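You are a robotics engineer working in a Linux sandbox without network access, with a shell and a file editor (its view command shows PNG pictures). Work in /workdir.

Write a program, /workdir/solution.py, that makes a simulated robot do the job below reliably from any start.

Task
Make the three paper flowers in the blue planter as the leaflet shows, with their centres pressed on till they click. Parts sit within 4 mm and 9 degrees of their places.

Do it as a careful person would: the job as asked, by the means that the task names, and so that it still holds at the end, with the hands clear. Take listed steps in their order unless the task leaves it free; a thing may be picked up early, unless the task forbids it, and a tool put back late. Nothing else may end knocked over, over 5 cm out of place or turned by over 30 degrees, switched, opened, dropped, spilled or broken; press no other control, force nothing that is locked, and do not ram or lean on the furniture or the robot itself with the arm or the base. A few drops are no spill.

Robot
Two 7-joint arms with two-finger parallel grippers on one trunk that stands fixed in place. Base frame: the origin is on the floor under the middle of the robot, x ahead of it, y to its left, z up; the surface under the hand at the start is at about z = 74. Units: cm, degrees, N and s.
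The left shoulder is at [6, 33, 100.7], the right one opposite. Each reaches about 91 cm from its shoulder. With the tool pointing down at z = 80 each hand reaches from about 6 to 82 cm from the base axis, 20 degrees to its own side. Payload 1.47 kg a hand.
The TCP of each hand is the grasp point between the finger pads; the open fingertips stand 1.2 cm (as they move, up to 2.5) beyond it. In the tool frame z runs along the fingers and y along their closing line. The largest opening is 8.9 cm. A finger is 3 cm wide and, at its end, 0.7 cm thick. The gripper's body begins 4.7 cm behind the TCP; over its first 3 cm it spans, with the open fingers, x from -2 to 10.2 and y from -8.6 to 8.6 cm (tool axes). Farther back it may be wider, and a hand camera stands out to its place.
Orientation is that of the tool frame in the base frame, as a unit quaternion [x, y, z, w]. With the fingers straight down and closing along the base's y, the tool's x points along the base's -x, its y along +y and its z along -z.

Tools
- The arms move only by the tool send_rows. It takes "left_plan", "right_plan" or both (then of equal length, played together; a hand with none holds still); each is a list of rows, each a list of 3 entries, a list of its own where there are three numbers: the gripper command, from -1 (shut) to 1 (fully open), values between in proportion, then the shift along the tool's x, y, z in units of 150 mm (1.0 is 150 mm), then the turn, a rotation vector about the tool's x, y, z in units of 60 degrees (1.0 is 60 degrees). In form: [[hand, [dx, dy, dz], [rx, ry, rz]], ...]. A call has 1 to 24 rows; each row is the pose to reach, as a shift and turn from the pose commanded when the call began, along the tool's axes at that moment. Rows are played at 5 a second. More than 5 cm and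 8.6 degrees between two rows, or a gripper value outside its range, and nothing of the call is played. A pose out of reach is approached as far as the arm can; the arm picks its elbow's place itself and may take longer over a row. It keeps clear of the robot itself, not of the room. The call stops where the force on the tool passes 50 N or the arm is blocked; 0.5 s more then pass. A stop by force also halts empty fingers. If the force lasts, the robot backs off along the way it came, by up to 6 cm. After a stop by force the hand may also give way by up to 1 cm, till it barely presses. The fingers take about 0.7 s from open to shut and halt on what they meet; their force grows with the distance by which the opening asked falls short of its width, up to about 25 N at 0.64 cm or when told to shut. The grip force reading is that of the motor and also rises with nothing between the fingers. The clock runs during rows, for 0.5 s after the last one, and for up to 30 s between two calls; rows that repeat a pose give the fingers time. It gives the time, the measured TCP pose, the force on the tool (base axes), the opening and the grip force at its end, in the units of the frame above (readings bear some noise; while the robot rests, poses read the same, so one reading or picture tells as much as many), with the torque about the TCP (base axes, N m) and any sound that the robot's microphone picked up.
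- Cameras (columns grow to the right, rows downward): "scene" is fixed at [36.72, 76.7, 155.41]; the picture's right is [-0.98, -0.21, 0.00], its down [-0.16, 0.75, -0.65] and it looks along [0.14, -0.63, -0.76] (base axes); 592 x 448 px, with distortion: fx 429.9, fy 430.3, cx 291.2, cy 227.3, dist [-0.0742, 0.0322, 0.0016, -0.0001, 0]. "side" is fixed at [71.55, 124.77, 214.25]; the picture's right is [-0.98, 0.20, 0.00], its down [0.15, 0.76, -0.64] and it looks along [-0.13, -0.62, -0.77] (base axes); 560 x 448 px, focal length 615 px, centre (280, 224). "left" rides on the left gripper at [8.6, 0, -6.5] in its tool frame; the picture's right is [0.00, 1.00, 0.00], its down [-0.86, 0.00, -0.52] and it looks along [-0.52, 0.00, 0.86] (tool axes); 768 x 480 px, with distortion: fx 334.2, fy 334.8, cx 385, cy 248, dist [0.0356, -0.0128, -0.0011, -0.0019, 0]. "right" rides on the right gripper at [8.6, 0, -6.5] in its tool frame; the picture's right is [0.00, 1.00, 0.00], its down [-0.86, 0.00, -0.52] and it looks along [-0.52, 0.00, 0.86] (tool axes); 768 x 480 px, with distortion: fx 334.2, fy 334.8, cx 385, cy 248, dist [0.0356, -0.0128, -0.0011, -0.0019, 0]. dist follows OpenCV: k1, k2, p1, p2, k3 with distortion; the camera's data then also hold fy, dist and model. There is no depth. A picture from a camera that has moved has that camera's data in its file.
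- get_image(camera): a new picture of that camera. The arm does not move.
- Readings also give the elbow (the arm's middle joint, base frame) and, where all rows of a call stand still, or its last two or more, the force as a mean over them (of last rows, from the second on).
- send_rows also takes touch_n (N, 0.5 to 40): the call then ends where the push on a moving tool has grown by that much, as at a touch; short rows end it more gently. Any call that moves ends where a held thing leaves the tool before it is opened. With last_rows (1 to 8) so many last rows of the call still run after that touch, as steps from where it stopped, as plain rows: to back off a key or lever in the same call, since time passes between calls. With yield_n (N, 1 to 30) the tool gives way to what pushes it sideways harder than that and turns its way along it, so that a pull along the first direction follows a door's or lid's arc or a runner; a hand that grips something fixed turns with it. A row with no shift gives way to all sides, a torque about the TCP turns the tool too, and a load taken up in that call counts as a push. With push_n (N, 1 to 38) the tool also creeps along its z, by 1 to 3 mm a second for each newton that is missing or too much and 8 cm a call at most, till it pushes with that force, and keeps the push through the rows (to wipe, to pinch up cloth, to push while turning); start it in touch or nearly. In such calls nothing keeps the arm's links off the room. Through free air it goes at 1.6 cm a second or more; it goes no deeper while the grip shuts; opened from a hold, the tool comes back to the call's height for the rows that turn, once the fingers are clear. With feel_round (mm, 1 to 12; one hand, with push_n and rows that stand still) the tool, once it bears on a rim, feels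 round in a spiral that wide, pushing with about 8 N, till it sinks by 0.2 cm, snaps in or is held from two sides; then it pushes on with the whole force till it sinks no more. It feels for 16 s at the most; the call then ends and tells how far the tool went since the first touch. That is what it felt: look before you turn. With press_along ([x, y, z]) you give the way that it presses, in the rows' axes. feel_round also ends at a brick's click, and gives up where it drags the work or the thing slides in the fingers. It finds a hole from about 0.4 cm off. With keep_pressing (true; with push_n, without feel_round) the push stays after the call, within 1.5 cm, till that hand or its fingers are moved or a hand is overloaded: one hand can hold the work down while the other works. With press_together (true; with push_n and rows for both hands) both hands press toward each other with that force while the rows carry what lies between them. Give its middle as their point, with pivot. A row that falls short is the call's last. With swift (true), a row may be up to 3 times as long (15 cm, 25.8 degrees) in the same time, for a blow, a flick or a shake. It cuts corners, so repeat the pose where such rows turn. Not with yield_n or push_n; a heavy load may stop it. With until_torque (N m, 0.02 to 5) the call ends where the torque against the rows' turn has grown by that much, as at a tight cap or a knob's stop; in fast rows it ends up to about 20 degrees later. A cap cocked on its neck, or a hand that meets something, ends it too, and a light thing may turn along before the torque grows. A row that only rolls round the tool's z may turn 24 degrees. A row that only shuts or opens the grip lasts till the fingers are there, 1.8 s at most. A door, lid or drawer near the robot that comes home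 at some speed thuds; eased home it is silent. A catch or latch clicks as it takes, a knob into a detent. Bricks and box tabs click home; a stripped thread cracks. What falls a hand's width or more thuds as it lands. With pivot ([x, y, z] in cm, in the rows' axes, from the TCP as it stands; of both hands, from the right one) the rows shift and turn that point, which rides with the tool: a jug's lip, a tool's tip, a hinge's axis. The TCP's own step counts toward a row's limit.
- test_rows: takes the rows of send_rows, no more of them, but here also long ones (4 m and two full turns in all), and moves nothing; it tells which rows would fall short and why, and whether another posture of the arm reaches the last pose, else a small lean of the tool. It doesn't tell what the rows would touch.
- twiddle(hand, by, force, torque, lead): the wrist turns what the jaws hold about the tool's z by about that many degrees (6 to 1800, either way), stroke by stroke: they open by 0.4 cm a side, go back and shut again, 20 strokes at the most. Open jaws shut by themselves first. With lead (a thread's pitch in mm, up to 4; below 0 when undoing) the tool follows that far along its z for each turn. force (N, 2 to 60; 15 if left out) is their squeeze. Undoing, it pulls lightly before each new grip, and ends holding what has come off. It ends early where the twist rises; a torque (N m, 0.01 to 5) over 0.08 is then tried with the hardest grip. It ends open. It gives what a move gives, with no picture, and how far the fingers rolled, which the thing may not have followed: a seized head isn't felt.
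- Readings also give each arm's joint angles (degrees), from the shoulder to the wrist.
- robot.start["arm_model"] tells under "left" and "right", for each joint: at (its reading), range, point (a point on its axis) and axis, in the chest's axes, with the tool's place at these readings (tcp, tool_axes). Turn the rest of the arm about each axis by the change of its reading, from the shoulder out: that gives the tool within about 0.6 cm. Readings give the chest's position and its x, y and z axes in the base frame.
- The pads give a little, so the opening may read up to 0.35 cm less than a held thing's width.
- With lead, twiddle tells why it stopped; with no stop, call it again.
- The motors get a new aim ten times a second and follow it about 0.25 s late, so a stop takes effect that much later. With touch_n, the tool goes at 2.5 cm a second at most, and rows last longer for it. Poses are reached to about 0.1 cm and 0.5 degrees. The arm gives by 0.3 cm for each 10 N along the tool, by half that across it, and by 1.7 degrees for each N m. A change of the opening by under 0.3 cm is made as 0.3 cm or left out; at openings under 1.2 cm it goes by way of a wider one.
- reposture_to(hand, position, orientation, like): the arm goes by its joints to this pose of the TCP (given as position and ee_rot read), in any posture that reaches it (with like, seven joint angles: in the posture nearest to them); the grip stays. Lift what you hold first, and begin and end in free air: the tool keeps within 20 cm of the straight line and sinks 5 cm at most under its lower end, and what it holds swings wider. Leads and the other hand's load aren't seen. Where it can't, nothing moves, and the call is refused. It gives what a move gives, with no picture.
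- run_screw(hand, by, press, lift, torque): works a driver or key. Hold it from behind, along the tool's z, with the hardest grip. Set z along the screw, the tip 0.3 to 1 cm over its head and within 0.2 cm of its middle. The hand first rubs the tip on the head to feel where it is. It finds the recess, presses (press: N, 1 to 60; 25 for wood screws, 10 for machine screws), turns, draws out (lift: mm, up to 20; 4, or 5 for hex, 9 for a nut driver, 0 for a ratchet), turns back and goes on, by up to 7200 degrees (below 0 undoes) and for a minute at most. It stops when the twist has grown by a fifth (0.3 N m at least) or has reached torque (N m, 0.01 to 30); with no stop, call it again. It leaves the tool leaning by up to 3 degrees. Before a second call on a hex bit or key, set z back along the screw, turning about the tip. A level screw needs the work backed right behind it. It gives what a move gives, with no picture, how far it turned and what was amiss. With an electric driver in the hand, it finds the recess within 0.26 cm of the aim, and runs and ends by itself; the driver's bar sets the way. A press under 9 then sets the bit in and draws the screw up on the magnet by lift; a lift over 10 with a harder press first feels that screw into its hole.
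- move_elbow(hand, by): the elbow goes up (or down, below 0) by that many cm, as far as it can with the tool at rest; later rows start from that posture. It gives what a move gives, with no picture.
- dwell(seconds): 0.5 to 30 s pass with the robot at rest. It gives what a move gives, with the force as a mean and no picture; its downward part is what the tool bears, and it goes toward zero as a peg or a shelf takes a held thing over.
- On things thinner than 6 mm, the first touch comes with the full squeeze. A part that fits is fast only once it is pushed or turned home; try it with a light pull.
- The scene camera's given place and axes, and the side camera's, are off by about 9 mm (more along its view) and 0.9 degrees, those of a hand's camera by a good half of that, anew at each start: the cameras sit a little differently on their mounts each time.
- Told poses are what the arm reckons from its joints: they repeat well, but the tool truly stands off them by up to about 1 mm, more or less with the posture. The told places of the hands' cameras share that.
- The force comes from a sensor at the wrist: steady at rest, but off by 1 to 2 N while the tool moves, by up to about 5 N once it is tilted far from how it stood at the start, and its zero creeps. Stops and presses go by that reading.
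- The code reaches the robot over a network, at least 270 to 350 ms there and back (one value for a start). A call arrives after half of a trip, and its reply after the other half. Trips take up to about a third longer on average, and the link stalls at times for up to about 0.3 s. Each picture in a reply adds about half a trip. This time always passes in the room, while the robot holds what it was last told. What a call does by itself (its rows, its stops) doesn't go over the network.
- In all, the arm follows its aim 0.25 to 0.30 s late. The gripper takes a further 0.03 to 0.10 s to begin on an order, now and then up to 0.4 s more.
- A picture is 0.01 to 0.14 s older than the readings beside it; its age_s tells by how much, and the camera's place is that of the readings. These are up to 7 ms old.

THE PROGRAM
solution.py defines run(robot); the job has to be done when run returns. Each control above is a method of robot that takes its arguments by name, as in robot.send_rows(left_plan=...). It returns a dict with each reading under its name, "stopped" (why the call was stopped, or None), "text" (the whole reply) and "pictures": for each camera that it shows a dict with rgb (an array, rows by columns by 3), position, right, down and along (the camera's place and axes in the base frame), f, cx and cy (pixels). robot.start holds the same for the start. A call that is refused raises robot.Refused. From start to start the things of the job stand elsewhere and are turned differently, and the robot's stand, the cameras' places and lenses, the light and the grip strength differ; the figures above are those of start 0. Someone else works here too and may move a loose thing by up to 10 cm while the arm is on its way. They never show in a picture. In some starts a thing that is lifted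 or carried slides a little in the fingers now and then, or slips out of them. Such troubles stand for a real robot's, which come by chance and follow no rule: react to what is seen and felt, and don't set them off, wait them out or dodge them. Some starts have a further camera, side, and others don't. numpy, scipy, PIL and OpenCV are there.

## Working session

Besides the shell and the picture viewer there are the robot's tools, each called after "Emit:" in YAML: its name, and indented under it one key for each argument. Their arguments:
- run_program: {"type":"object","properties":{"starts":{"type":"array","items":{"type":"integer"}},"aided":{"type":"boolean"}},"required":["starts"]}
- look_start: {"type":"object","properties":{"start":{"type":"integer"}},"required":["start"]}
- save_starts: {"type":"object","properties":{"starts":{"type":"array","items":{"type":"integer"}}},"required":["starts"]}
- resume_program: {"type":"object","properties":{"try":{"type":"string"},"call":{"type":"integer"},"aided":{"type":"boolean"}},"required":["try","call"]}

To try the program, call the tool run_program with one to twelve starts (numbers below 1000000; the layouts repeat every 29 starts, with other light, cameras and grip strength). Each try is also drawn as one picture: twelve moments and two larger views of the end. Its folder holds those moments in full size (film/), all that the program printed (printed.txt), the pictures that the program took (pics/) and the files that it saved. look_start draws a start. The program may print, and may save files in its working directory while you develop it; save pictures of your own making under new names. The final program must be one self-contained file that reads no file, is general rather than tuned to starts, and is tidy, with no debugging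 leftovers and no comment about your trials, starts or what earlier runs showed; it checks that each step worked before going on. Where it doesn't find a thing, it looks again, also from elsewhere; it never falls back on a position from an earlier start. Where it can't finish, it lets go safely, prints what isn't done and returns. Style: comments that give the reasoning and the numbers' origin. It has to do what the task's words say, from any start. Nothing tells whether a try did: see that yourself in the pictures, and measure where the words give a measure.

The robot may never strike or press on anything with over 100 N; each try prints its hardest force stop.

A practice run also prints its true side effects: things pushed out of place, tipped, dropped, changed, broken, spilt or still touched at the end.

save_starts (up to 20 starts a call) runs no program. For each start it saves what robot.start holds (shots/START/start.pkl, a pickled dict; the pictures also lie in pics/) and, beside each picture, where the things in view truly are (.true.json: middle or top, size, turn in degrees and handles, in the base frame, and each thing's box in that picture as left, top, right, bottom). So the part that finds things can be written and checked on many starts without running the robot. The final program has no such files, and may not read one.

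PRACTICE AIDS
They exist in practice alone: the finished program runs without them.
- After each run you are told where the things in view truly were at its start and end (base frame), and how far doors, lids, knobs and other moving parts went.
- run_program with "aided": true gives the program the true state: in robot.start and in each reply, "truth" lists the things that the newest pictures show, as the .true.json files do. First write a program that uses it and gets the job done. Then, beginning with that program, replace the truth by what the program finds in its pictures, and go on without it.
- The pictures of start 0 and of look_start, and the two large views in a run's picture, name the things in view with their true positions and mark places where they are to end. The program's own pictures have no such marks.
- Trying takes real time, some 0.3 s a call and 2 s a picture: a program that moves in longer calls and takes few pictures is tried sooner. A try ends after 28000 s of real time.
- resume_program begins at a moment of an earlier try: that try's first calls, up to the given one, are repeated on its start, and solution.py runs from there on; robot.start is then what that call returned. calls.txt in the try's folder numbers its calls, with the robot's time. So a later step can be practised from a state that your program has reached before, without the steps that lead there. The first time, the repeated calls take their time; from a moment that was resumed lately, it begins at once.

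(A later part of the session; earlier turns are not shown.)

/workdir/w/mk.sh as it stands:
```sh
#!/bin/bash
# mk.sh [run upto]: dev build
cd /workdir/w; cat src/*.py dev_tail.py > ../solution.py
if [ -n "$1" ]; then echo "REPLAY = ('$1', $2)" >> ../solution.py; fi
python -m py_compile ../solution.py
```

```bash
cd /workdir/w; cat src/h_job.py
```

```text
# ---------------------------------------------------------------- the job

# How far a part in the fingers may be off: along the jaws, across them and along its axis, and about these.
FIRM = np.array([0.1, 0.08, 0.04, 0.2, 0.3, 3.0])
SLID = np.array([0.5, 0.3, 0.3, 1, 6, 16.0])
PLANTED = np.array([0.15, 0.15, 0.15, 2, 2, 6.0])   # a stem may lean in its hole by 2.6 degrees
# From this depth on a part is past the last rim that it can land on, and falls home if it is let go.
THREADED = {SHORT: 0.7, TALL: 0.7, LEAF: TIP + 0.7, LARGE: 0.7, SMALL: 0.7, CENTRE: 0.3}
TOUCH = 3.0
# Where to try when a part lands on a rim: a sunflower spiral, as a bore takes its stem from only 0.6 mm off.
PECKS = [apply(spin(137.5 * i), (0.05 * np.sqrt(i), 0, 0)) for i in range(8)]


class Job(Planner):

    def check_hold(self, arm):
        """See that the load is still in the fingers, and measure how it sits there. One picture tells
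        little of a tilt, so the part counts as sitting as it was grasped unless it has plainly slid."""
        self.check_grip(arm)
        thing, view = arm.load, self.look(arm)
        believed, jaws = view.tool @ arm.grasped, view.tool[:3, 1]
        across = np.cross(jaws, believed[:3, 2]) / norm(np.cross(jaws, believed[:3, 2]))
        axes = np.column_stack([across, np.cross(believed[:3, 2], across), believed[:3, 2]])
        joint = frame(apply(believed, waist(thing.kind)), axes)
        # A stem can slide a long way through the fingers, down to its tip.
        slides = range(6) if thing.kind in STEMS else () if thing.kind is CENTRE else (0,)
        guesses = [(0, FIRM)] + [(slid, SLID) for slid in slides]
        best = np.inf
        for slid, spread in guesses:
            thing.pose = believed @ frame(-UP * slid)
            if best > 0.05 and self.refine(thing, [view], spread, joint) and thing.misfit < best - 0.05:
                best, arm.hold = thing.misfit, inverse(view.tool) @ thing.pose
                arm.grasped = arm.grasped if spread is FIRM else arm.hold
        thing.pose = arm.pose @ arm.hold
        if best == np.inf:
            raise Trouble(f"the {thing} is not seen in the fingers")

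    def rise(self, arm, height, step=1.0):
        """Go straight up, as far as the arm reaches."""
        for part in (1, 0.75, 0.5, 0.25):
            joints = arm.solve(shifted(arm.pose, UP * height * part))
            if joints is not None and joints[3] > min(arm.joints[3] - 3, BENT):
                return arm.move(shifted(arm.pose, UP * height * part), step)

    def let_go(self, arm, height):
        thing, arm.load = arm.load, None
        arm.grip(opening_for(thing.kind))
        self.rise(arm, height)

    def take(self, thing, arm, yaw, pitch):
        """Go down on a part that has just been located, and shut the fingers on it."""
        kind, pose = thing.kind, grasp_pose(thing, yaw, pitch)
        over = self.headroom(thing, pose)
        self.travel(arm, shifted(pose, UP * over))
        before = thing.middle
        if not self.refine(thing, [self.look(arm)], np.array([0.3, 0.3, 0.02, 0.3, 0.3, 1.0]), frame(before)) \
                or norm(thing.middle - before) > 0.5:
            raise Trouble(f"the {thing} is no longer where it was")
        pose = grasp_pose(thing, yaw, pitch)
        arm.move(shifted(pose, UP * (over - 0.5)))
        if not arm.line(shifted(pose, UP * 1.3), 0.4, touch_n=TOUCH)["stopped"]:
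            arm.line(pose, 0.1, touch_n=2.0)
        # The pads must overlap the hub by 1.5 mm at least.
        if arm.pose[2, 3] - pose[2, 3] < (1.0 if kind in STEMS else kind.height - PINCH[kind] - 0.15):
            arm.grip(0)
            if abs(arm.gap - 2 * kind.radius) < 0.3:
                arm.load = thing
                arm.hold = arm.grasped = squared(kind, inverse(arm.pose) @ thing.pose)
                return
            arm.grip(opening_for(kind))
        arm.move(shifted(pose, UP * over), 1.0)
        raise Trouble(f"the fingers did not get hold of the {thing}")

    def examine(self, arm, thing, axes):
        """Locate a loose part from near. If it is gone, see whether the same pictures show it elsewhere."""
        views = self.stereo(arm, thing, axes)
        found = self.locate(thing, views)
        if not thing.sunk and (not found or thing.misfit > 0.1 or thing.kind is CENTRE):   # it may lie another way up
            found = self.make_out(thing, views)
        if not found:
            self.forget(thing)
            self.find_parts(views)
            raise Trouble(f"the {thing} is no longer where it was")

    def fetch(self, thing, along, grasp):
        """Look closely at a part and pick it up. Returns the grasp that was used."""
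        try:
            for _ in range(3):
                before, planned = thing.pose, grasp
                grasp.arm.grip(opening_for(thing.kind))
                self.examine(grasp.arm, thing, leaning(grasp.yaw, 0))
                grasp = self.choose(thing, along, [grasp.arm] if norm(thing.pose - before) < 0.5 else None)
                if grasp is None:
                    raise Trouble(f"no way to take hold of the {thing}")
                if grasp.arm is planned.arm and abs(wrap(grasp.yaw - planned.yaw)) < 50:
                    break
            self.take(thing, grasp.arm, grasp.yaw, grasp.pitch)
        except Trouble:
            thing.failed.append(leaning(planned.yaw, planned.pitch))
            raise
        sunk, thing.sunk, thing.failed = thing.sunk, 0.0, []
        self.rise(grasp.arm, sunk + 3.0, 0.6)
        self.check_hold(grasp.arm)
        return grasp

    def lay_down(self, arm):
        """Put the load on the table by touch, as it may hang lower than it is thought to."""
        thing, pose = arm.load, self.clearing(arm)
        self.travel(arm, shifted(pose, 5 * UP))
        if not arm.line(shifted(pose, 1.2 * UP), 0.3, touch_n=TOUCH)["stopped"]:
            arm.line(shifted(pose, -0.3 * UP), 0.1, touch_n=2.0)
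        self.let_go(arm, 7)
        self.examine(arm, thing, pose[:3, :3])

    def pivot(self, along):
        """The point about which a stem leans in its hole."""
        return self.hole(along) - UP * HOLE_DEPTH / 2

    def measure(self, thing, views, heights=()):
        """Fit a mounted part on its seat, at these heights over it and where it was last known, and in other turns if
        need be. A fit counts only if a part on a stem can be so: nearly level, over the hole, and not below its seat."""
        kind, before, seat, fits = thing.kind, thing.pose, self.seat(thing.kind, thing.flower), []
        heights = [0] + [height for height in (*heights, self.errors(thing)[0]) if height > 0.5]
        for turn in range(0, 360 // kind.folds, 15) if kind.folds else [0]:
            for height in heights:
                thing.pose = frame(seat[:3, 3] + UP * height) @ spin(heading(before[:, 0]) + turn)
                if self.refine(thing, views, PLANTED, frame(self.pivot(thing.flower))):
                    over, beside, _ = self.errors(thing)
                    fits += [(thing.misfit, thing.pose)] * bool(thing.tilt < 15 and over > -0.6 and beside < 0.9)
            if any(found[0] < MISFIT / 3 for found in fits):
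                break
        thing.misfit, thing.pose = min(fits, key=lambda found: found[0], default=(1.0, before))
        return bool(fits)

    def verify(self, arm, thing, axes):
        """Measure a mounted part, looking again from elsewhere if the first pictures do not show it."""
        return any(self.measure(thing, views) for views in itertools.islice(self.sightings(arm, thing, axes), 3))

    def inspect(self, arm, thing, axes):
        """Measure the top part of a flower. If it is not there, either it or the planter has gone elsewhere."""
        if not self.verify(arm, thing, axes):
            if not self.follow_planter(arm):
                self.forget(thing)
            raise Trouble(f"the {thing} is not where it should be")

    def find_way_in(self, arm, along, axes):
        """Measure a flower as it stands. Returns the point where the next part enters, and the stem's direction."""
        flower, hole = self.flower(along), self.hole(along)
        if not flower:
            for views in itertools.islice(self.sightings(arm, Thing(HOLE, "dark", frame(hole)), axes), 2):
                found = [point for view in views if (point := find_hole(view, hole)) is not None]
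                if found:
                    return np.mean(found, axis=0), UP
            self.follow_planter(arm)
            raise Trouble("the hole is not where it was")
        top = flower[0] if flower[-1].kind is LEAF else flower[-1]   # the leaves sit too low to tell the lean
        if top is flower[-1] or not self.verify(arm, top, axes):
            self.inspect(arm, flower[-1], axes)
        axis = top.pose[:3, 2] if top.kind in STEMS else top.middle - self.pivot(along)
        axis = axis / norm(axis)
        height = self.seat(flower[0].kind, along)[2, 3] + flower[0].kind.height
        return top.middle + axis * (height - top.middle[2]), axis

    def slide(self, arm, start, axis, depth):
        """Lower the load along the stem's axis, gently where it may land. Returns how far below start it got."""
        def gone():
            return (start[:3, 3] - arm.load.pose[:3, 3]) @ axis

        # It may land as it enters, on the shoulder below the tip, and on its seat.
        stages = [(0.5, 0.1, TOUCH), (depth - 0.7, 0.3, TOUCH), (depth + 0.3, 0.1, TOUCH)]
        if arm.load.kind is LEAF:   # a firmer push takes it over the shoulder's very edge
            stages[1:1] = [(TIP - 0.5, 0.3, TOUCH), (TIP + 0.8, 0.1, 2 * TOUCH)]
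        arm.move(shifted(start, -axis * gone()) @ inverse(arm.hold), 0.3)
        for end, step, force in stages:
            if end > gone() + 0.05 and arm.line(shifted(start, -axis * end) @ inverse(arm.hold), step, touch_n=force)["stopped"]:
                break
        self.check_grip(arm)
        return gone()

    def insert(self, arm, start, axis, depth):
        """Feel the load down to its seat. Where it lands short, lift it a little and try beside."""
        arm.clicked = arm.load.clicked
        for offset in PECKS:
            if self.slide(arm, shifted(start, offset), axis, depth) > THREADED[arm.load.kind]:
                return True
            arm.move(shifted(arm.pose, 0.4 * axis), 0.2)
        arm.move(shifted(start, 2.5 * axis) @ inverse(arm.hold), 0.6)
        return False

    def release(self, arm, along):
        """Leave the load on its flower."""
        thing = arm.load
        thing.flower, thing.clicked, thing.sunk = along, arm.clicked, HOLE_DEPTH * (thing.kind in STEMS)
        self.let_go(arm, self.headroom(thing, arm.pose))

    def mount(self, arm, along, known):
        """Bring the load over its flower, slide it on, and let go. False if it cannot be done in this hold.
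        known is the way in, if this arm has measured it already."""
        thing, depth = arm.load, self.way_in(arm.load.kind, along)
        for way in (known, None, None, None):
            berths = list(self.berths(arm, thing, arm.hold, along))
            if not berths:
                return False
            seat = min(berths, key=lambda berth: berth[0])[1]
            entry, axis = way or self.find_way_in(arm, along, (seat @ inverse(arm.hold))[:3, :3])
            start = frame(entry, tipped(axis) @ seat[:3, :3])
            self.travel(arm, shifted(start, hover(thing.kind) * axis) @ inverse(arm.hold))
            self.check_hold(arm)
            arm.move(shifted(start, 0.8 * axis) @ inverse(arm.hold), 0.5)
            self.check_hold(arm)
            if self.insert(arm, start, axis, depth):
                self.release(arm, along)
                return True
        return False

    def errors(self, thing):
        """How far a mounted part is over its seat, beside it, and turned from its place."""
        seat = self.seat(thing.kind, thing.flower)
        turn = wrap(heading(thing.pose[:, 0]) - heading(seat[:, 0]), 360 / thing.kind.folds) if thing.kind.folds else 0
        return thing.pose[2, 3] - seat[2, 3], norm(thing.pose[:2, 3] - seat[:2, 3]), turn

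    def seated(self, thing, margin=1.0):
        """Whether a part is down to within the task's 4 mm, and turned right to within this share of its 9 degrees."""
        height, _, turn = self.errors(thing)
        return height < 0.4 and abs(turn) < 9 * margin

    def fell_home(self, kind, colour, along):
        """Whether a lost part is on its flower after all, having slipped out over it."""
        seat = self.seat(kind, along)
        thing = Thing(kind, colour, seat)
        thing.flower, thing.sunk = along, HOLE_DEPTH * (kind in STEMS)
        arm = self.nearest(seat[:3, 3])
        views = self.stereo(arm, thing, leaning(self.far_side(arm, seat[:3, 3]), 0))
        shoulder = [self.way_in(kind, along) - TIP] * (kind is LEAF)   # a leaf pair may rest on the top of the shaft
        self.measure(thing, views, shoulder)
        self.things += [thing] * bool(thing.misfit < MISFIT / 2)
        return thing in self.things

    def nearest(self, point):
        return min(self.arms, key=lambda arm: norm(arm.shoulder - point) + 8 * (norm(arm.pose - self.home(arm)) < 1))

    def add(self, kind, colour, along):
        """Make one attempt at adding a part to a flower."""
        if self.missing(kind, colour) and self.fell_home(kind, colour, along):
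            return
        self.search(kind, colour)
        loose = [thing for thing in self.things if (thing.kind, thing.colour, thing.flower) == (kind, colour, None)]
        if not loose:   # it may have been taken for another of its colour, so all these are sought afresh
            self.things = [thing for thing in self.things if thing.colour != colour or thing.flower is not None]
            raise Trouble(f"no {colour} {kind.name} is in sight")
        thing = min(loose, key=lambda thing: len(thing.failed) * 15 + thing.middle[0])
        # The flower is measured first, while nothing in the fingers hides it.
        planned = self.choose(thing, along)
        if planned is None:
            return self.make_room(thing)
        ways = {} if planned.berth is None else {planned.arm: self.find_way_in(planned.arm, along, planned.berth)}
        grasp = self.fetch(thing, along, planned)
        if grasp.berth is not None and self.mount(grasp.arm, along, ways.get(grasp.arm)):
            self.inspect(grasp.arm, thing, grasp.arm.pose[:3, :3])

    def regrasp(self, thing, turn=0):
        """Take hold of the top part of a flower so that it can be turned by so much and lifted off. Returns the arm."""
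        kind, along = thing.kind, thing.flower
        cloud = {arm: self.cloud(arm, self.flower(along)) for arm in self.arms}
        for _, arm, yaw, pitch in self.grasps(thing):
            poses = [shifted(grasp_pose(thing, yaw + turn, pitch), UP * rise) for rise in (0, self.way_in(kind, along) + 2)]
            if self.strain(arm, poses, opening_for(kind), cloud[arm], self.mates(thing)) < np.inf:
                arm.grip(opening_for(kind))
                self.inspect(arm, thing, leaning(yaw, 0))
                self.take(thing, arm, yaw, pitch)
                return arm
        raise Trouble(f"no way to take hold of the {thing} on its flower")

    def adjust(self, thing):
        """Lift the top part of a flower a little, turn it towards its place and lower it."""
        along, depth = thing.flower, self.way_in(thing.kind, thing.flower)
        arm = self.regrasp(thing, np.clip(-self.errors(thing)[2], -30, 30))
        axis, (height, _, turn) = thing.pose[:3, 2], self.errors(thing)
        start = shifted(thing.pose, axis * (depth - height)) @ spin(np.clip(-turn, -30, 30))
        thing.flower = None
        arm.move(shifted(arm.pose, 0.25 * axis), 0.1)
        if self.insert(arm, start, axis, depth):
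            self.release(arm, along)
            self.inspect(arm, thing, arm.pose[:3, :3])

    def strip(self, thing):
        """Lift the top part off a flower, to get at one under it that has been knocked out of place."""
        depth = self.way_in(thing.kind, thing.flower)
        arm = self.regrasp(thing)
        thing.flower = None
        arm.move(shifted(arm.pose, thing.pose[:3, 2] * (depth + 2)), 0.2)
        self.check_hold(arm)

    def press(self, along):
        """Push a centre straight down with the shut fingertips, harder step by step, till it clicks.
        A stem has play in its hole, so the fingertips also draw the flower upright and keep it so."""
        centre = self.flower(along)[-1]
        options = []
        for arm, yaw in itertools.product(self.arms, range(0, 360, 15)):
            pose = frame(centre.middle + UP * (CENTRE.height / 2 + fingertip(0)), leaning(yaw, 0))
            cost = self.strain(arm, [pose, shifted(pose, 4 * UP)], 0, self.cloud(arm, self.flower(along)))
            options.append((cost + norm(centre.middle - arm.shoulder) / 30 + (arm is not self.nearest(centre.middle)), arm, yaw))
        cost, arm, yaw = min(options, key=lambda option: option[0])
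        if cost == np.inf:
            raise Trouble("no room to press the centre")
        arm.grip(0)
        self.find_way_in(arm, along, leaning(yaw, 0))
        pose = frame(apply(centre.pose, UP * CENTRE.height) + UP * fingertip(0), leaning(yaw, 0))
        self.travel(arm, shifted(pose, 3 * UP))
        self.look(arm)
        arm.move(shifted(pose, 0.8 * UP))
        arm.clicked = centre.clicked
        if arm.line(shifted(pose, -0.6 * UP), 0.1, touch_n=2.0)["stopped"]:
            upright, given = (self.hole(along) - arm.pose[:3, 3]) * [1, 1, 0], np.zeros(3)
            arm.send([shifted(arm.pose, upright * part) for part in (0, 0, 0.25, 0.5, 0.75, 1, 1)], push_n=4)
            for force in (8, 13, 18, 23, 28, 33, 38, 38):
                if arm.clicked:
                    break
                # The arm gives sideways under the push. Each step takes that back, and the last call undoes it.
                back = (self.hole(along) - arm.pose[:3, 3]) * [1.3, 1.3, 0]
                given += back
                arm.send([shifted(arm.pose, back)] * 8, push_n=force)
            arm.send([shifted(arm.pose, -given * min(row / 4, 1)) for row in range(1, 9)], push_n=1)
        centre.clicked = arm.clicked
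        arm.move(shifted(arm.pose, 4 * UP), 0.5)
        self.inspect(arm, centre, pose[:3, :3])

    def review(self, along, occasion):
        """Measure all that shows of a flower once more. The occasion only tells one review from another."""
        _, leaves, *upper = self.flower(along)
        arm = self.nearest(leaves.middle)
        axes = leaning(self.far_side(arm, leaves.middle), 0)
        if upper:
            views = self.stereo(arm, upper[-1], axes)
            seen = [self.measure(part, views) for part in upper]
            if not seen[-1]:
                self.inspect(arm, upper[-1], axes)
        self.measure(leaves, self.stereo(arm, leaves, axes))

    def unload(self):
        for arm in self.arms:
            if arm.load and not self.dropped(arm):
                self.lay_down(arm)

    def move_aside(self, thing):
        grasp = self.choose(thing, None)
        if grasp is None:
            return self.make_room(thing)
        self.fetch(thing, None, grasp)

    def make_room(self, thing):
        """No hand can get at a part. Take away the neighbour that is in the way, or else draw the part into
        the open under a light push of the fingertips, whose rubber grips better than the table does."""
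        arm = self.nearest(thing.middle)
        self.examine(arm, thing, leaning(self.far_side(arm, thing.middle), 0))
        if next(self.grasps(thing), None):
            return
        if other := self.obstacle(thing):
            return self.move_aside(other)
        arm, (clear, over, start, end) = self.dragging(thing)
        arm.grip(0)
        self.travel(arm, clear)
        self.look(arm)
        if not arm.line(over, 0.3, touch_n=TOUCH)["stopped"] \
                and arm.line(shifted(start, -0.6 * UP), 0.1, touch_n=2.0)["stopped"]:
            arm.move(shifted(arm.pose, -0.08 * UP))   # some 3 N more, by the arm's give
            arm.line(shifted(arm.pose, (end - start)[:3, 3]), 0.3, touch_n=10)
            thing.pose = shifted(thing.pose, (arm.pose - start)[:3, 3] * [1, 1, 0])
        arm.move(shifted(arm.pose, 0.7 * UP), 0.3)
        arm.move(clear, 0.5)
        self.examine(arm, thing, leaning(self.far_side(arm, thing.middle), 0))

    def tasks(self):
        """What is left to do, in the leaflet's order, as (action, its arguments, the tries allowed). Parts are
        set right while they are on top, and to well within the tolerance, as later steps may shift them a little."""
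        for thing in self.things if len(self.flower(HOLES[-1])) == 0 else ():
            if thing.kind.bore and self.cramped(thing):
                yield self.move_aside, (thing,), 4
        for along in HOLES:
            flower = self.flower(along)
            if self.slips and len(flower) > 1 and not any(self.missing(*part) for part in KIT):
                yield self.review, (along, self.slips), 1   # what fell may have struck a flower
            if not all(self.seated(part, 0.85) for part in flower[1:-1]) and not flower[-1].clicked:
                yield self.strip, (flower[-1],), 3
        for number, step in enumerate(STEPS):
            for along, (kind, colour) in zip(HOLES, step):
                flower = self.flower(along)
                if len(flower) == number:
                    yield self.add, (kind, colour, along), 12
                elif len(flower) == number + 1 and not self.seated(flower[-1], 0.6):
                    yield self.adjust, (flower[-1],), 5
        for along in HOLES:
            flower = self.flower(along)
            if len(flower) == len(STEPS) and (not flower[-1].clicked or self.errors(flower[-1])[1] > 0.22):
                yield self.press, (along,), 4
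        for along in HOLES:
            if len(self.flower(along)) == len(STEPS):
                yield self.review, (along, "finished"), 1

    def make_flowers(self):
        self.survey()
        tries = collections.Counter()
        for _ in range(120):   # some twenty tasks, and room for repeats
            task = next((task for task in self.tasks() if tries[task] < task[2]), None)
            if task is None:
                return
            tries[task] += 1
            try:
                self.unload()
                task[0](*task[1])
                self.unload()
            except Trouble as trouble:
                print(f"Trying again: {trouble}.")

    def shortfalls(self):
        """What is not as it should be, by the newest measurement of each part. A stem's lean shows in the parts on it."""
        for along, name in zip(HOLES, ("first end", "other end", "middle")):
            flower = self.flower(along)
            for kind, colour in [step[HOLES.index(along)] for step in STEPS[len(flower):]]:
                yield f"the {name} flower lacks its {colour} {kind.name}"
            for thing in flower:
                if not self.seated(thing) or thing.kind not in STEMS and self.errors(thing)[1] > 0.4:
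                    yield f"the {thing} of the {name} flower is out of place"
                elif thing.kind is CENTRE and not thing.clicked:
                    yield f"the centre of the {name} flower has not clicked"

    def stand_back(self):
        """Put down whatever is held, on the spot if there is no way elsewhere, and take both hands away."""
        def lower(arm):
            if arm.load:
                arm.line(shifted(arm.pose, UP * (TABLE - arm.load.cloud[:, 2].min())), 0.3, touch_n=TOUCH)
                self.let_go(arm, 7)

        for action in [self.unload] + [functools.partial(step, arm) for step in (lower, self.park) for arm in self.arms]:
            try:
                action()
            except Trouble as trouble:
                print(f"Cannot stand back fully: {trouble}.")


def run(robot):
    job = Job(robot)
    try:
        job.make_flowers()
    except Trouble as trouble:
        print(f"Giving up: {trouble}.")
    finally:
        job.stand_back()
    shortfalls = list(job.shortfalls())
    print("Not done: " + "; ".join(shortfalls) + "." if shortfalls else "Done: the three flowers are made.")
```

```bash
cd /workdir/w; cat dev_tail.py; cat score.py; cat lg.sh tr.sh ed.py
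```

```text
# ---- dev only
import pickle, time, traceback, os, glob
np.set_printoptions(precision=2, suppress=True, linewidth=170)
REPLAY = None
JOINTS = lambda kw: next((np.round(r[kw.get('hand', 'left') + '_joint angles']) for n, k, r in ROBOT.log[::-1] if n != 'get_image'), '')
Arm.force = property(lambda s: np.array(s.readings[s.name + '_force'], float))
class Done(BaseException): pass
class Rec:
    """records replies"""
    def __init__(s, robot, n=0, start=None):
        s._r = robot; s.log = []; s.n = s.n0 = n; s.start = start or robot.start; s.snaps = []; s.rooms = []
        s.Refused = robot.Refused if robot else type('Refused', (Exception,), {})
    def __getattr__(s, name):
        def g(**kw):
            if s._r is None: raise Done()
            s.n += 1
            try: r = getattr(s._r, name)(**kw)
            except s.Refused as e:
                s.n -= 1; print('   [%d] REFUSED' % s.n, name, str(e)[:200], np.round(kw.get('like', 0)), JOINTS(kw)); raise
            q = dict(r)
            if r.get('pictures'): q['pictures'] = {c: {k: v for k, v in p.items() if k != 'rgb'} for c, p in r['pictures'].items()}
            s.log.append((name, kw, q))
            odd = [l for l in r['text'].split('\n') if l and not l.startswith(('left_', 'right_', 'chest', 'clock', 'truth', 'stopped'))]
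            if odd and name != 'get_image' and any('leant' in l or 'heard' in l or 'short' in l for l in odd): print('   [%d]' % s.n, name, [l[:130] for l in odd][:3])
            if r.get('stopped') and 'as much as was asked' not in r['stopped']: print('   [%d] STOP' % s.n, name, r['stopped'][:150])
            return r
        return g
    def save(s):
        pickle.dump(dict(start=s.start, log=s.log, n0=s.n0, snaps=s.snaps, rooms=s.rooms, base=REPLAY), open('rec.pkl', 'wb'))
KINDS = {k.name: k for k in (PLANTER, SOCKET, HOLE, SHORT, TALL, LEAF, LARGE, SMALL, CENTRE)}
def _td(t): return copy.deepcopy(dict(vars(t), kind=t.kind.name))
def _dt(d):
    t = Thing(KINDS[d['kind']], d['colour'], d['pose']); vars(t).update(copy.deepcopy(d), kind=t.kind, pose=rigid(d['pose'])); return t
def snap(b, what, thing=None, views=(), **more):
    ix = lambda t: next((i for i, u in enumerate(b.things) if u is t), None)
    if not ROBOT.rooms or ROBOT.rooms[-1] is not b.room: ROBOT.rooms.append(b.room)
    ROBOT.snaps.append(dict(what=what, n=ROBOT.n, things=[_td(t) for t in b.things], planter=_td(b.planter), room=len(ROBOT.rooms) - 1, slips=b.slips,
        readings={k: v for k, v in b.arms[0].readings.items() if k not in ('pictures', 'arm_model')},
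        arms=[copy.deepcopy(dict({k: v for k, v in vars(a).items() if k not in ('robot', 'readings', 'view', 'load')}, load=ix(a.load))) for a in b.arms],
        thing=None if thing is None else ix(thing) if ix(thing) is not None else _td(thing),
        views=[(getattr(v, 'n', 0), v.arm.name, v.gap, ix(v.load), v.hold) for v in views], more=copy.deepcopy(more)))
def restore(R, S, robot):
    b = Job(robot); b.things = [_dt(d) for d in S['things']]; b.room = R['rooms'][S['room']]; b.slips = S.get('slips', 0)
    b.planter = b.things[0] if b.things else _dt(S['planter']); b.arms[0].readings.update(S['readings'])
    for a, d in zip(b.arms, S['arms']):
        lim = a.limits; vars(a).update(d); a.limits = lim; a.hold = a.hold if a.hold is None else rigid(a.hold); a.grasped = a.hold if a.grasped is None else a.grasped; a.load = None if d['load'] is None else b.things[d['load']]
    A = {a.name: a for a in b.arms}; views = []
    for n, name, gap, load, hold in S['views']:
        v = View(rgb(R['log'][n - R['n0'] - 1][2]['pictures'][name]) if n else R['start']['pictures'][name], A[name]); v.n = n
        v.gap, v.load, v.hold = gap, None if load is None else b.things[load], hold; views.append(v)
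    t = S['thing']
    return b, None if t is None else b.things[t] if isinstance(t, int) else _dt(t), views
_vinit = View.__init__
def _vi(self, *a):
    _vinit(self, *a); self.n = ROBOT.n
View.__init__ = _vi
def before(cls, name, pre):
    f = getattr(cls, name)
    def g(self, *a, **k):
        pre(self, *a, **k); return f(self, *a, **k)
    setattr(cls, name, g)
before(Bench, 'refine', lambda b, t, views, spread, joint=None: snap(b, 'refine', t, views, spread=spread, joint=joint))
before(Bench, 'find_parts', lambda b, views: snap(b, 'find_parts', None, views))
before(Bench, 'map_room', lambda b, views: snap(b, 'map_room', None, views))
before(Bench, 'calibrate', lambda b, arm, views: snap(b, 'calibrate', None, views, arm=arm.name))
before(Job, 'add', lambda b, *a: snap(b, 'add'))
before(Job, 'press', lambda b, *a: snap(b, 'add'))
before(Job, 'fetch', lambda b, t, along, g: snap(b, 'fetch', t, along=along))
before(Job, 'mount', lambda b, arm, along, k: snap(b, 'mount', arm.load, along=along))
def load_rec(d):
    d = glob.glob(f'/workdir/runs/{d}')[0]; R = pickle.load(open(d + '/rec.pkl', 'rb'))
    files = [f for f in sorted(glob.glob(d + '/pics/*.png'), key=lambda f: int(os.path.basename(f).split('_')[0])) if not os.path.basename(f).startswith('000_')]
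    k = len(files) - sum(len(r.get('pictures') or {}) for _, _, r in R['log'])
    for name, kw, r in R['log']:
        if isinstance(r, dict) and r.get('pictures'):
            for c, p in r['pictures'].items():
                if 'file' not in p: p['file'] = files[k]; assert c in files[k]; k += 1
    return R
def rgb(p):
    if 'rgb' not in p: p['rgb'] = cv2.imread(p['file'])[:, :, ::-1].copy()
    return p
TN = {'planter': 'flower planter', 'large ring': 'large petal ring', 'small ring': 'small petal ring', 'centre': 'flower centre'}
def cmp(t, T):
    c = [u for u in T or [] if u['name'] == TN.get(t.kind.name, t.kind.name)]
    s = f"{str(t):17} {t.pose[:3,3].round(2)} y{heading(t.pose[:,0]):.0f} t{t.tilt:.0f} mf {getattr(t,'misfit',0):.2f}"
    if not c: return s
    m = apply(t.pose, UP * c[0]['size'][2] / 2); u = min(c, key=lambda u: norm(m - u['centre']))
    dy = wrap(heading(t.pose[:, 0]) - u['yaw'], 360 / t.kind.folds) if t.kind.folds else 0
    return s + f" | err {m-u['centre']} yaw {dy:.0f} tilt {u['tilt']}"
def trace(cls, name, after):
    f = getattr(cls, name)
    def g(self, *a, **k):
        r = f(self, *a, **k)
        s = after(self, r, *a, **k)
        if s: print('[%d] %s: %s' % (ROBOT.n, name, s))
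        return r
    setattr(cls, name, g)
TR = lambda b: b.arms[0].readings.get('truth')
SURVEYED = [False]
def _survey(b, r):
    SURVEYED[0] = True
    return '\n' + '\n'.join('     ' + cmp(t, TR(b)) for t in b.things if t.kind is not SOCKET) + f'\n room {len(b.room)} clock {b.arms[0].readings["clock"]}'
trace(Bench, 'survey', _survey)
trace(Bench, 'calibrate', lambda b, r, arm, views: f'{arm.name} {r} n {len(views)} mount {arm.mount[:3,3]} {turn_of(arm.mount)} off {arm.offset[2]:.2f} {cmp(b.planter, TR(b))}')
trace(Bench, 'refine', lambda b, r, t, views, *a: SURVEYED[0] and f'{len(views)}v {"" if r else "FAILED "}{cmp(t, TR(b))}')
trace(Planner, 'dragging', lambda b, r, t: f'{r[0].name} {r[1][2][:3,3]} {r[1][2][:3,2]} {(r[1][3]-r[1][2])[:3,3]}')
trace(Planner, 'obstacle', lambda b, r, t: str(r))
trace(Planner, 'choose', lambda b, r, t, *a: r and f'{t} {t.middle[:2].round(0)} cost {r[0]:.1f} {r[1].name} {r[2:4]} {r.berth is not None}')
trace(Job, 'take', lambda b, r, t, arm, yaw, pitch: f'gap {arm.gap} above plan {arm.pose[2,3]-grasp_pose(t,yaw,pitch)[2,3]:.2f} F {arm.force}')
trace(Job, 'check_hold', lambda b, r, arm, *a: f'waist {apply(arm.hold, waist(arm.load.kind))} lean {lean(arm.hold):.1f} roll {np.degrees(arm.hold[1,2]):.1f} gap {arm.gap}')
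trace(Job, 'find_way_in', lambda b, r, arm, along, *a: f'entry {r[0]} less hole {(r[0]-b.hole(along))[:2]} axis {r[1]}')
trace(Job, 'slide', lambda b, r, arm, start, axis, depth: f'gone {r:.2f}/{depth:.2f} F {arm.force}')
trace(Job, 'inspect', lambda b, r, arm, t, *a: f'{t} errors {np.array(b.errors(t))} clock {arm.readings["clock"]} cpu {time.process_time():.0f}\n')
trace(Job, 'review', lambda b, r, along, o: str([np.round(b.errors(t), 1).tolist() for t in b.flower(along)]))
trace(Job, 'press', lambda b, r, along: f'clicked {b.flower(along)[-1].clicked}')
trace(Job, 'lay_down', lambda b, r, arm: 'done')
trace(Job, 'fell_home', lambda b, r, *a: str(r))
trace(Bench, 'follow_planter', lambda b, r, *a: f'{r} {cmp(b.planter, TR(b))}')
trace(Bench, 'make_out', lambda b, r, t, views: SURVEYED[0] and f'{r} {cmp(t, TR(b))}')
before(Job, 'adjust', lambda b, t: (snap(b, 'add'), print('Adjusting', t, np.array(b.errors(t)))))
before(Bench, 'make_out', lambda b, t, views: snap(b, 'make_out', t, views))
before(Job, 'move_aside', lambda b, t: (snap(b, 'add'), print('Aside', t, t.middle)))
before(Job, 'strip', lambda b, t: (snap(b, 'add'), print('Adjusting by stripping', t)))
COUNT = collections.Counter()
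def _add(b, kind, colour, along):
    COUNT[kind, along] += 1
    if COUNT[kind, along] > 7: raise Done()
before(Job, 'add', _add)
_run = run
def run(robot):
    global ROBOT, Job
    ROBOT = Rec(robot)
    if REPLAY:
        R = load_rec(REPLAY[0]); S = [S for S in R['snaps'] if S['n'] == REPLAY[1] and S['what'] in ('add', 'mount', 'fetch')][0]
        ROBOT = Rec(robot, S['n'], R['start']); job = restore(R, S, ROBOT)[0]; job.arms[0].readings.update(robot.start)
        job.survey = lambda: None; SURVEYED[0] = True; Job = lambda robot: job
    import sys, io; out = sys.stdout; sys.stdout = io.StringIO()
    try: _run(ROBOT)
    except Done: print('cut short')
    except Exception: traceback.print_exc(file=__import__('sys').stdout)
    print('calls', ROBOT.n, 'cpu %.0f' % time.process_time())
    ROBOT.save(); text = sys.stdout.getvalue(); sys.stdout = out; open('log.txt', 'w').write(text)
    print('\n'.join(l[:75] for l in text.split('\n') if l.startswith(('Trying', 'Aside', 'Adjust', 'Cannot', 'The ', 'Giving', 'Not done', 'Done', 'cut', 'calls', 'Traceback')))[-400:])
# score.py RUNGLOB : end state of aided runs by the last truth, and hazards in the log
import sys,glob,pickle,numpy as np,re
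wrap=lambda a,p:(a+p/2)%p-p/2
for d in sorted(glob.glob('/workdir/runs/'+sys.argv[1]+'*')):
    try: R=pickle.load(open(d+'/rec.pkl','rb'))
    except Exception: print(d,'no rec'); continue
    log=open(d+'/log.txt').read(); last={}
    for n,kw,r in R['log']:
        T=r.get('truth') or []
        for nm in set(u['name'] for u in T):
            c=[u for u in T if u['name']==nm]
            if len(c)>=(1 if nm in('flower planter','tall stem') else 2 if nm=='short stem' else 3): last[nm]=c
    s=''
    if 'flower planter' in last:
        P=last['flower planter'][0]; a=np.radians(P['yaw']); H=[np.array(P['centre'][:2])+k*np.array([np.cos(a),np.sin(a)]) for k in(-8.8,0,8.8)]
        for nm,per,off in(('leaf pair',180,35),('large petal ring',45,0),('small petal ring',60,0),('flower centre',0,0)):
            c=last.get(nm,[])
            s+=' %s %.2f'%(nm.split()[0],max([min(np.linalg.norm(np.array(u['centre'][:2])-h) for h in H) for u in c],default=-1))
            if per: s+='/%.0f'%max([abs(wrap(u['yaw']-P['yaw']-off,per)) for u in c],default=-1)
    F=max([np.linalg.norm(r.get(h+'_force',[0])) for n,kw,r in R['log'] for h in('left','right') if 'push_n' not in kw],default=0)
    print(d[14:],'DONE' if 'Done:' in log else 'fail',s,'| calls',len(R['log']),'F %.0f'%F,'retry',log.count('Trying'),'slip',log.count('slipped'),'leant',log.count('leant'),'adj',log.count('Adjusting'),'pecks',log.count('slide:'),'lay',log.count('lay_down'))
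#!/bin/bash
# lg.sh RUN FROM TO : log lines between call numbers
awk -v a=$2 -v b=$3 'match($0,/^ *\[([0-9]+)\]/){n=substr($0,index($0,"[")+1)+0} n>=a && n<=b && NF' /workdir/runs/$1*/log.txt | sed 's/green //; s/refine: //; s/  */ /g' | cut -c1-${4:-150}
#!/bin/bash
# tr.sh RUN [before] [after] [max]: context of each trouble
grep -v '^$' /workdir/runs/$1*/log.txt | grep -v "allow a turn" | sed 's/green //; s/refine: //; s/  */ /g; s/ pair//; s/ ring//' | grep -B${2:-5} -A${3:-1} -m${4:-9} "^Trying\|^Adjust\|^The \|^Traceback" | cut -c1-135
def path(f):
    return f if '/' in f or f.startswith('dev') else '/workdir/w/src/'+f+('' if f.endswith('.py') else '.py')
def sub(f,a,b,n=1):
    f=path(f); s=open(f).read(); assert a in s,(f,a); open(f,'w').write(s.replace(a,b,n))
def cut(f,a,b,new):
    f=path(f); s=open(f).read(); i=s.index(a); j=s.index(b,i+1); open(f,'w').write(s[:i]+new+s[j:])
```

```bash
cd /workdir/w; ./mk.sh; tail -3 ../solution.py; df -h /workdir | tail -1; du -sh /workdir/runs
```

```text
    print('calls', ROBOT.n, 'cpu %.0f' % time.process_time())
    ROBOT.save(); text = sys.stdout.getvalue(); sys.stdout = out; open('log.txt', 'w').write(text)
    print('\n'.join(l[:75] for l in text.split('\n') if l.startswith(('Trying', 'Aside', 'Adjust', 'Cannot', 'The ', 'Giving', 'Not done', 'Done', 'cut', 'calls', 'Traceback')))[-400:])
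/dev/vda        252G  8.7G   73G  11% /
7.1G	/workdir/runs
```

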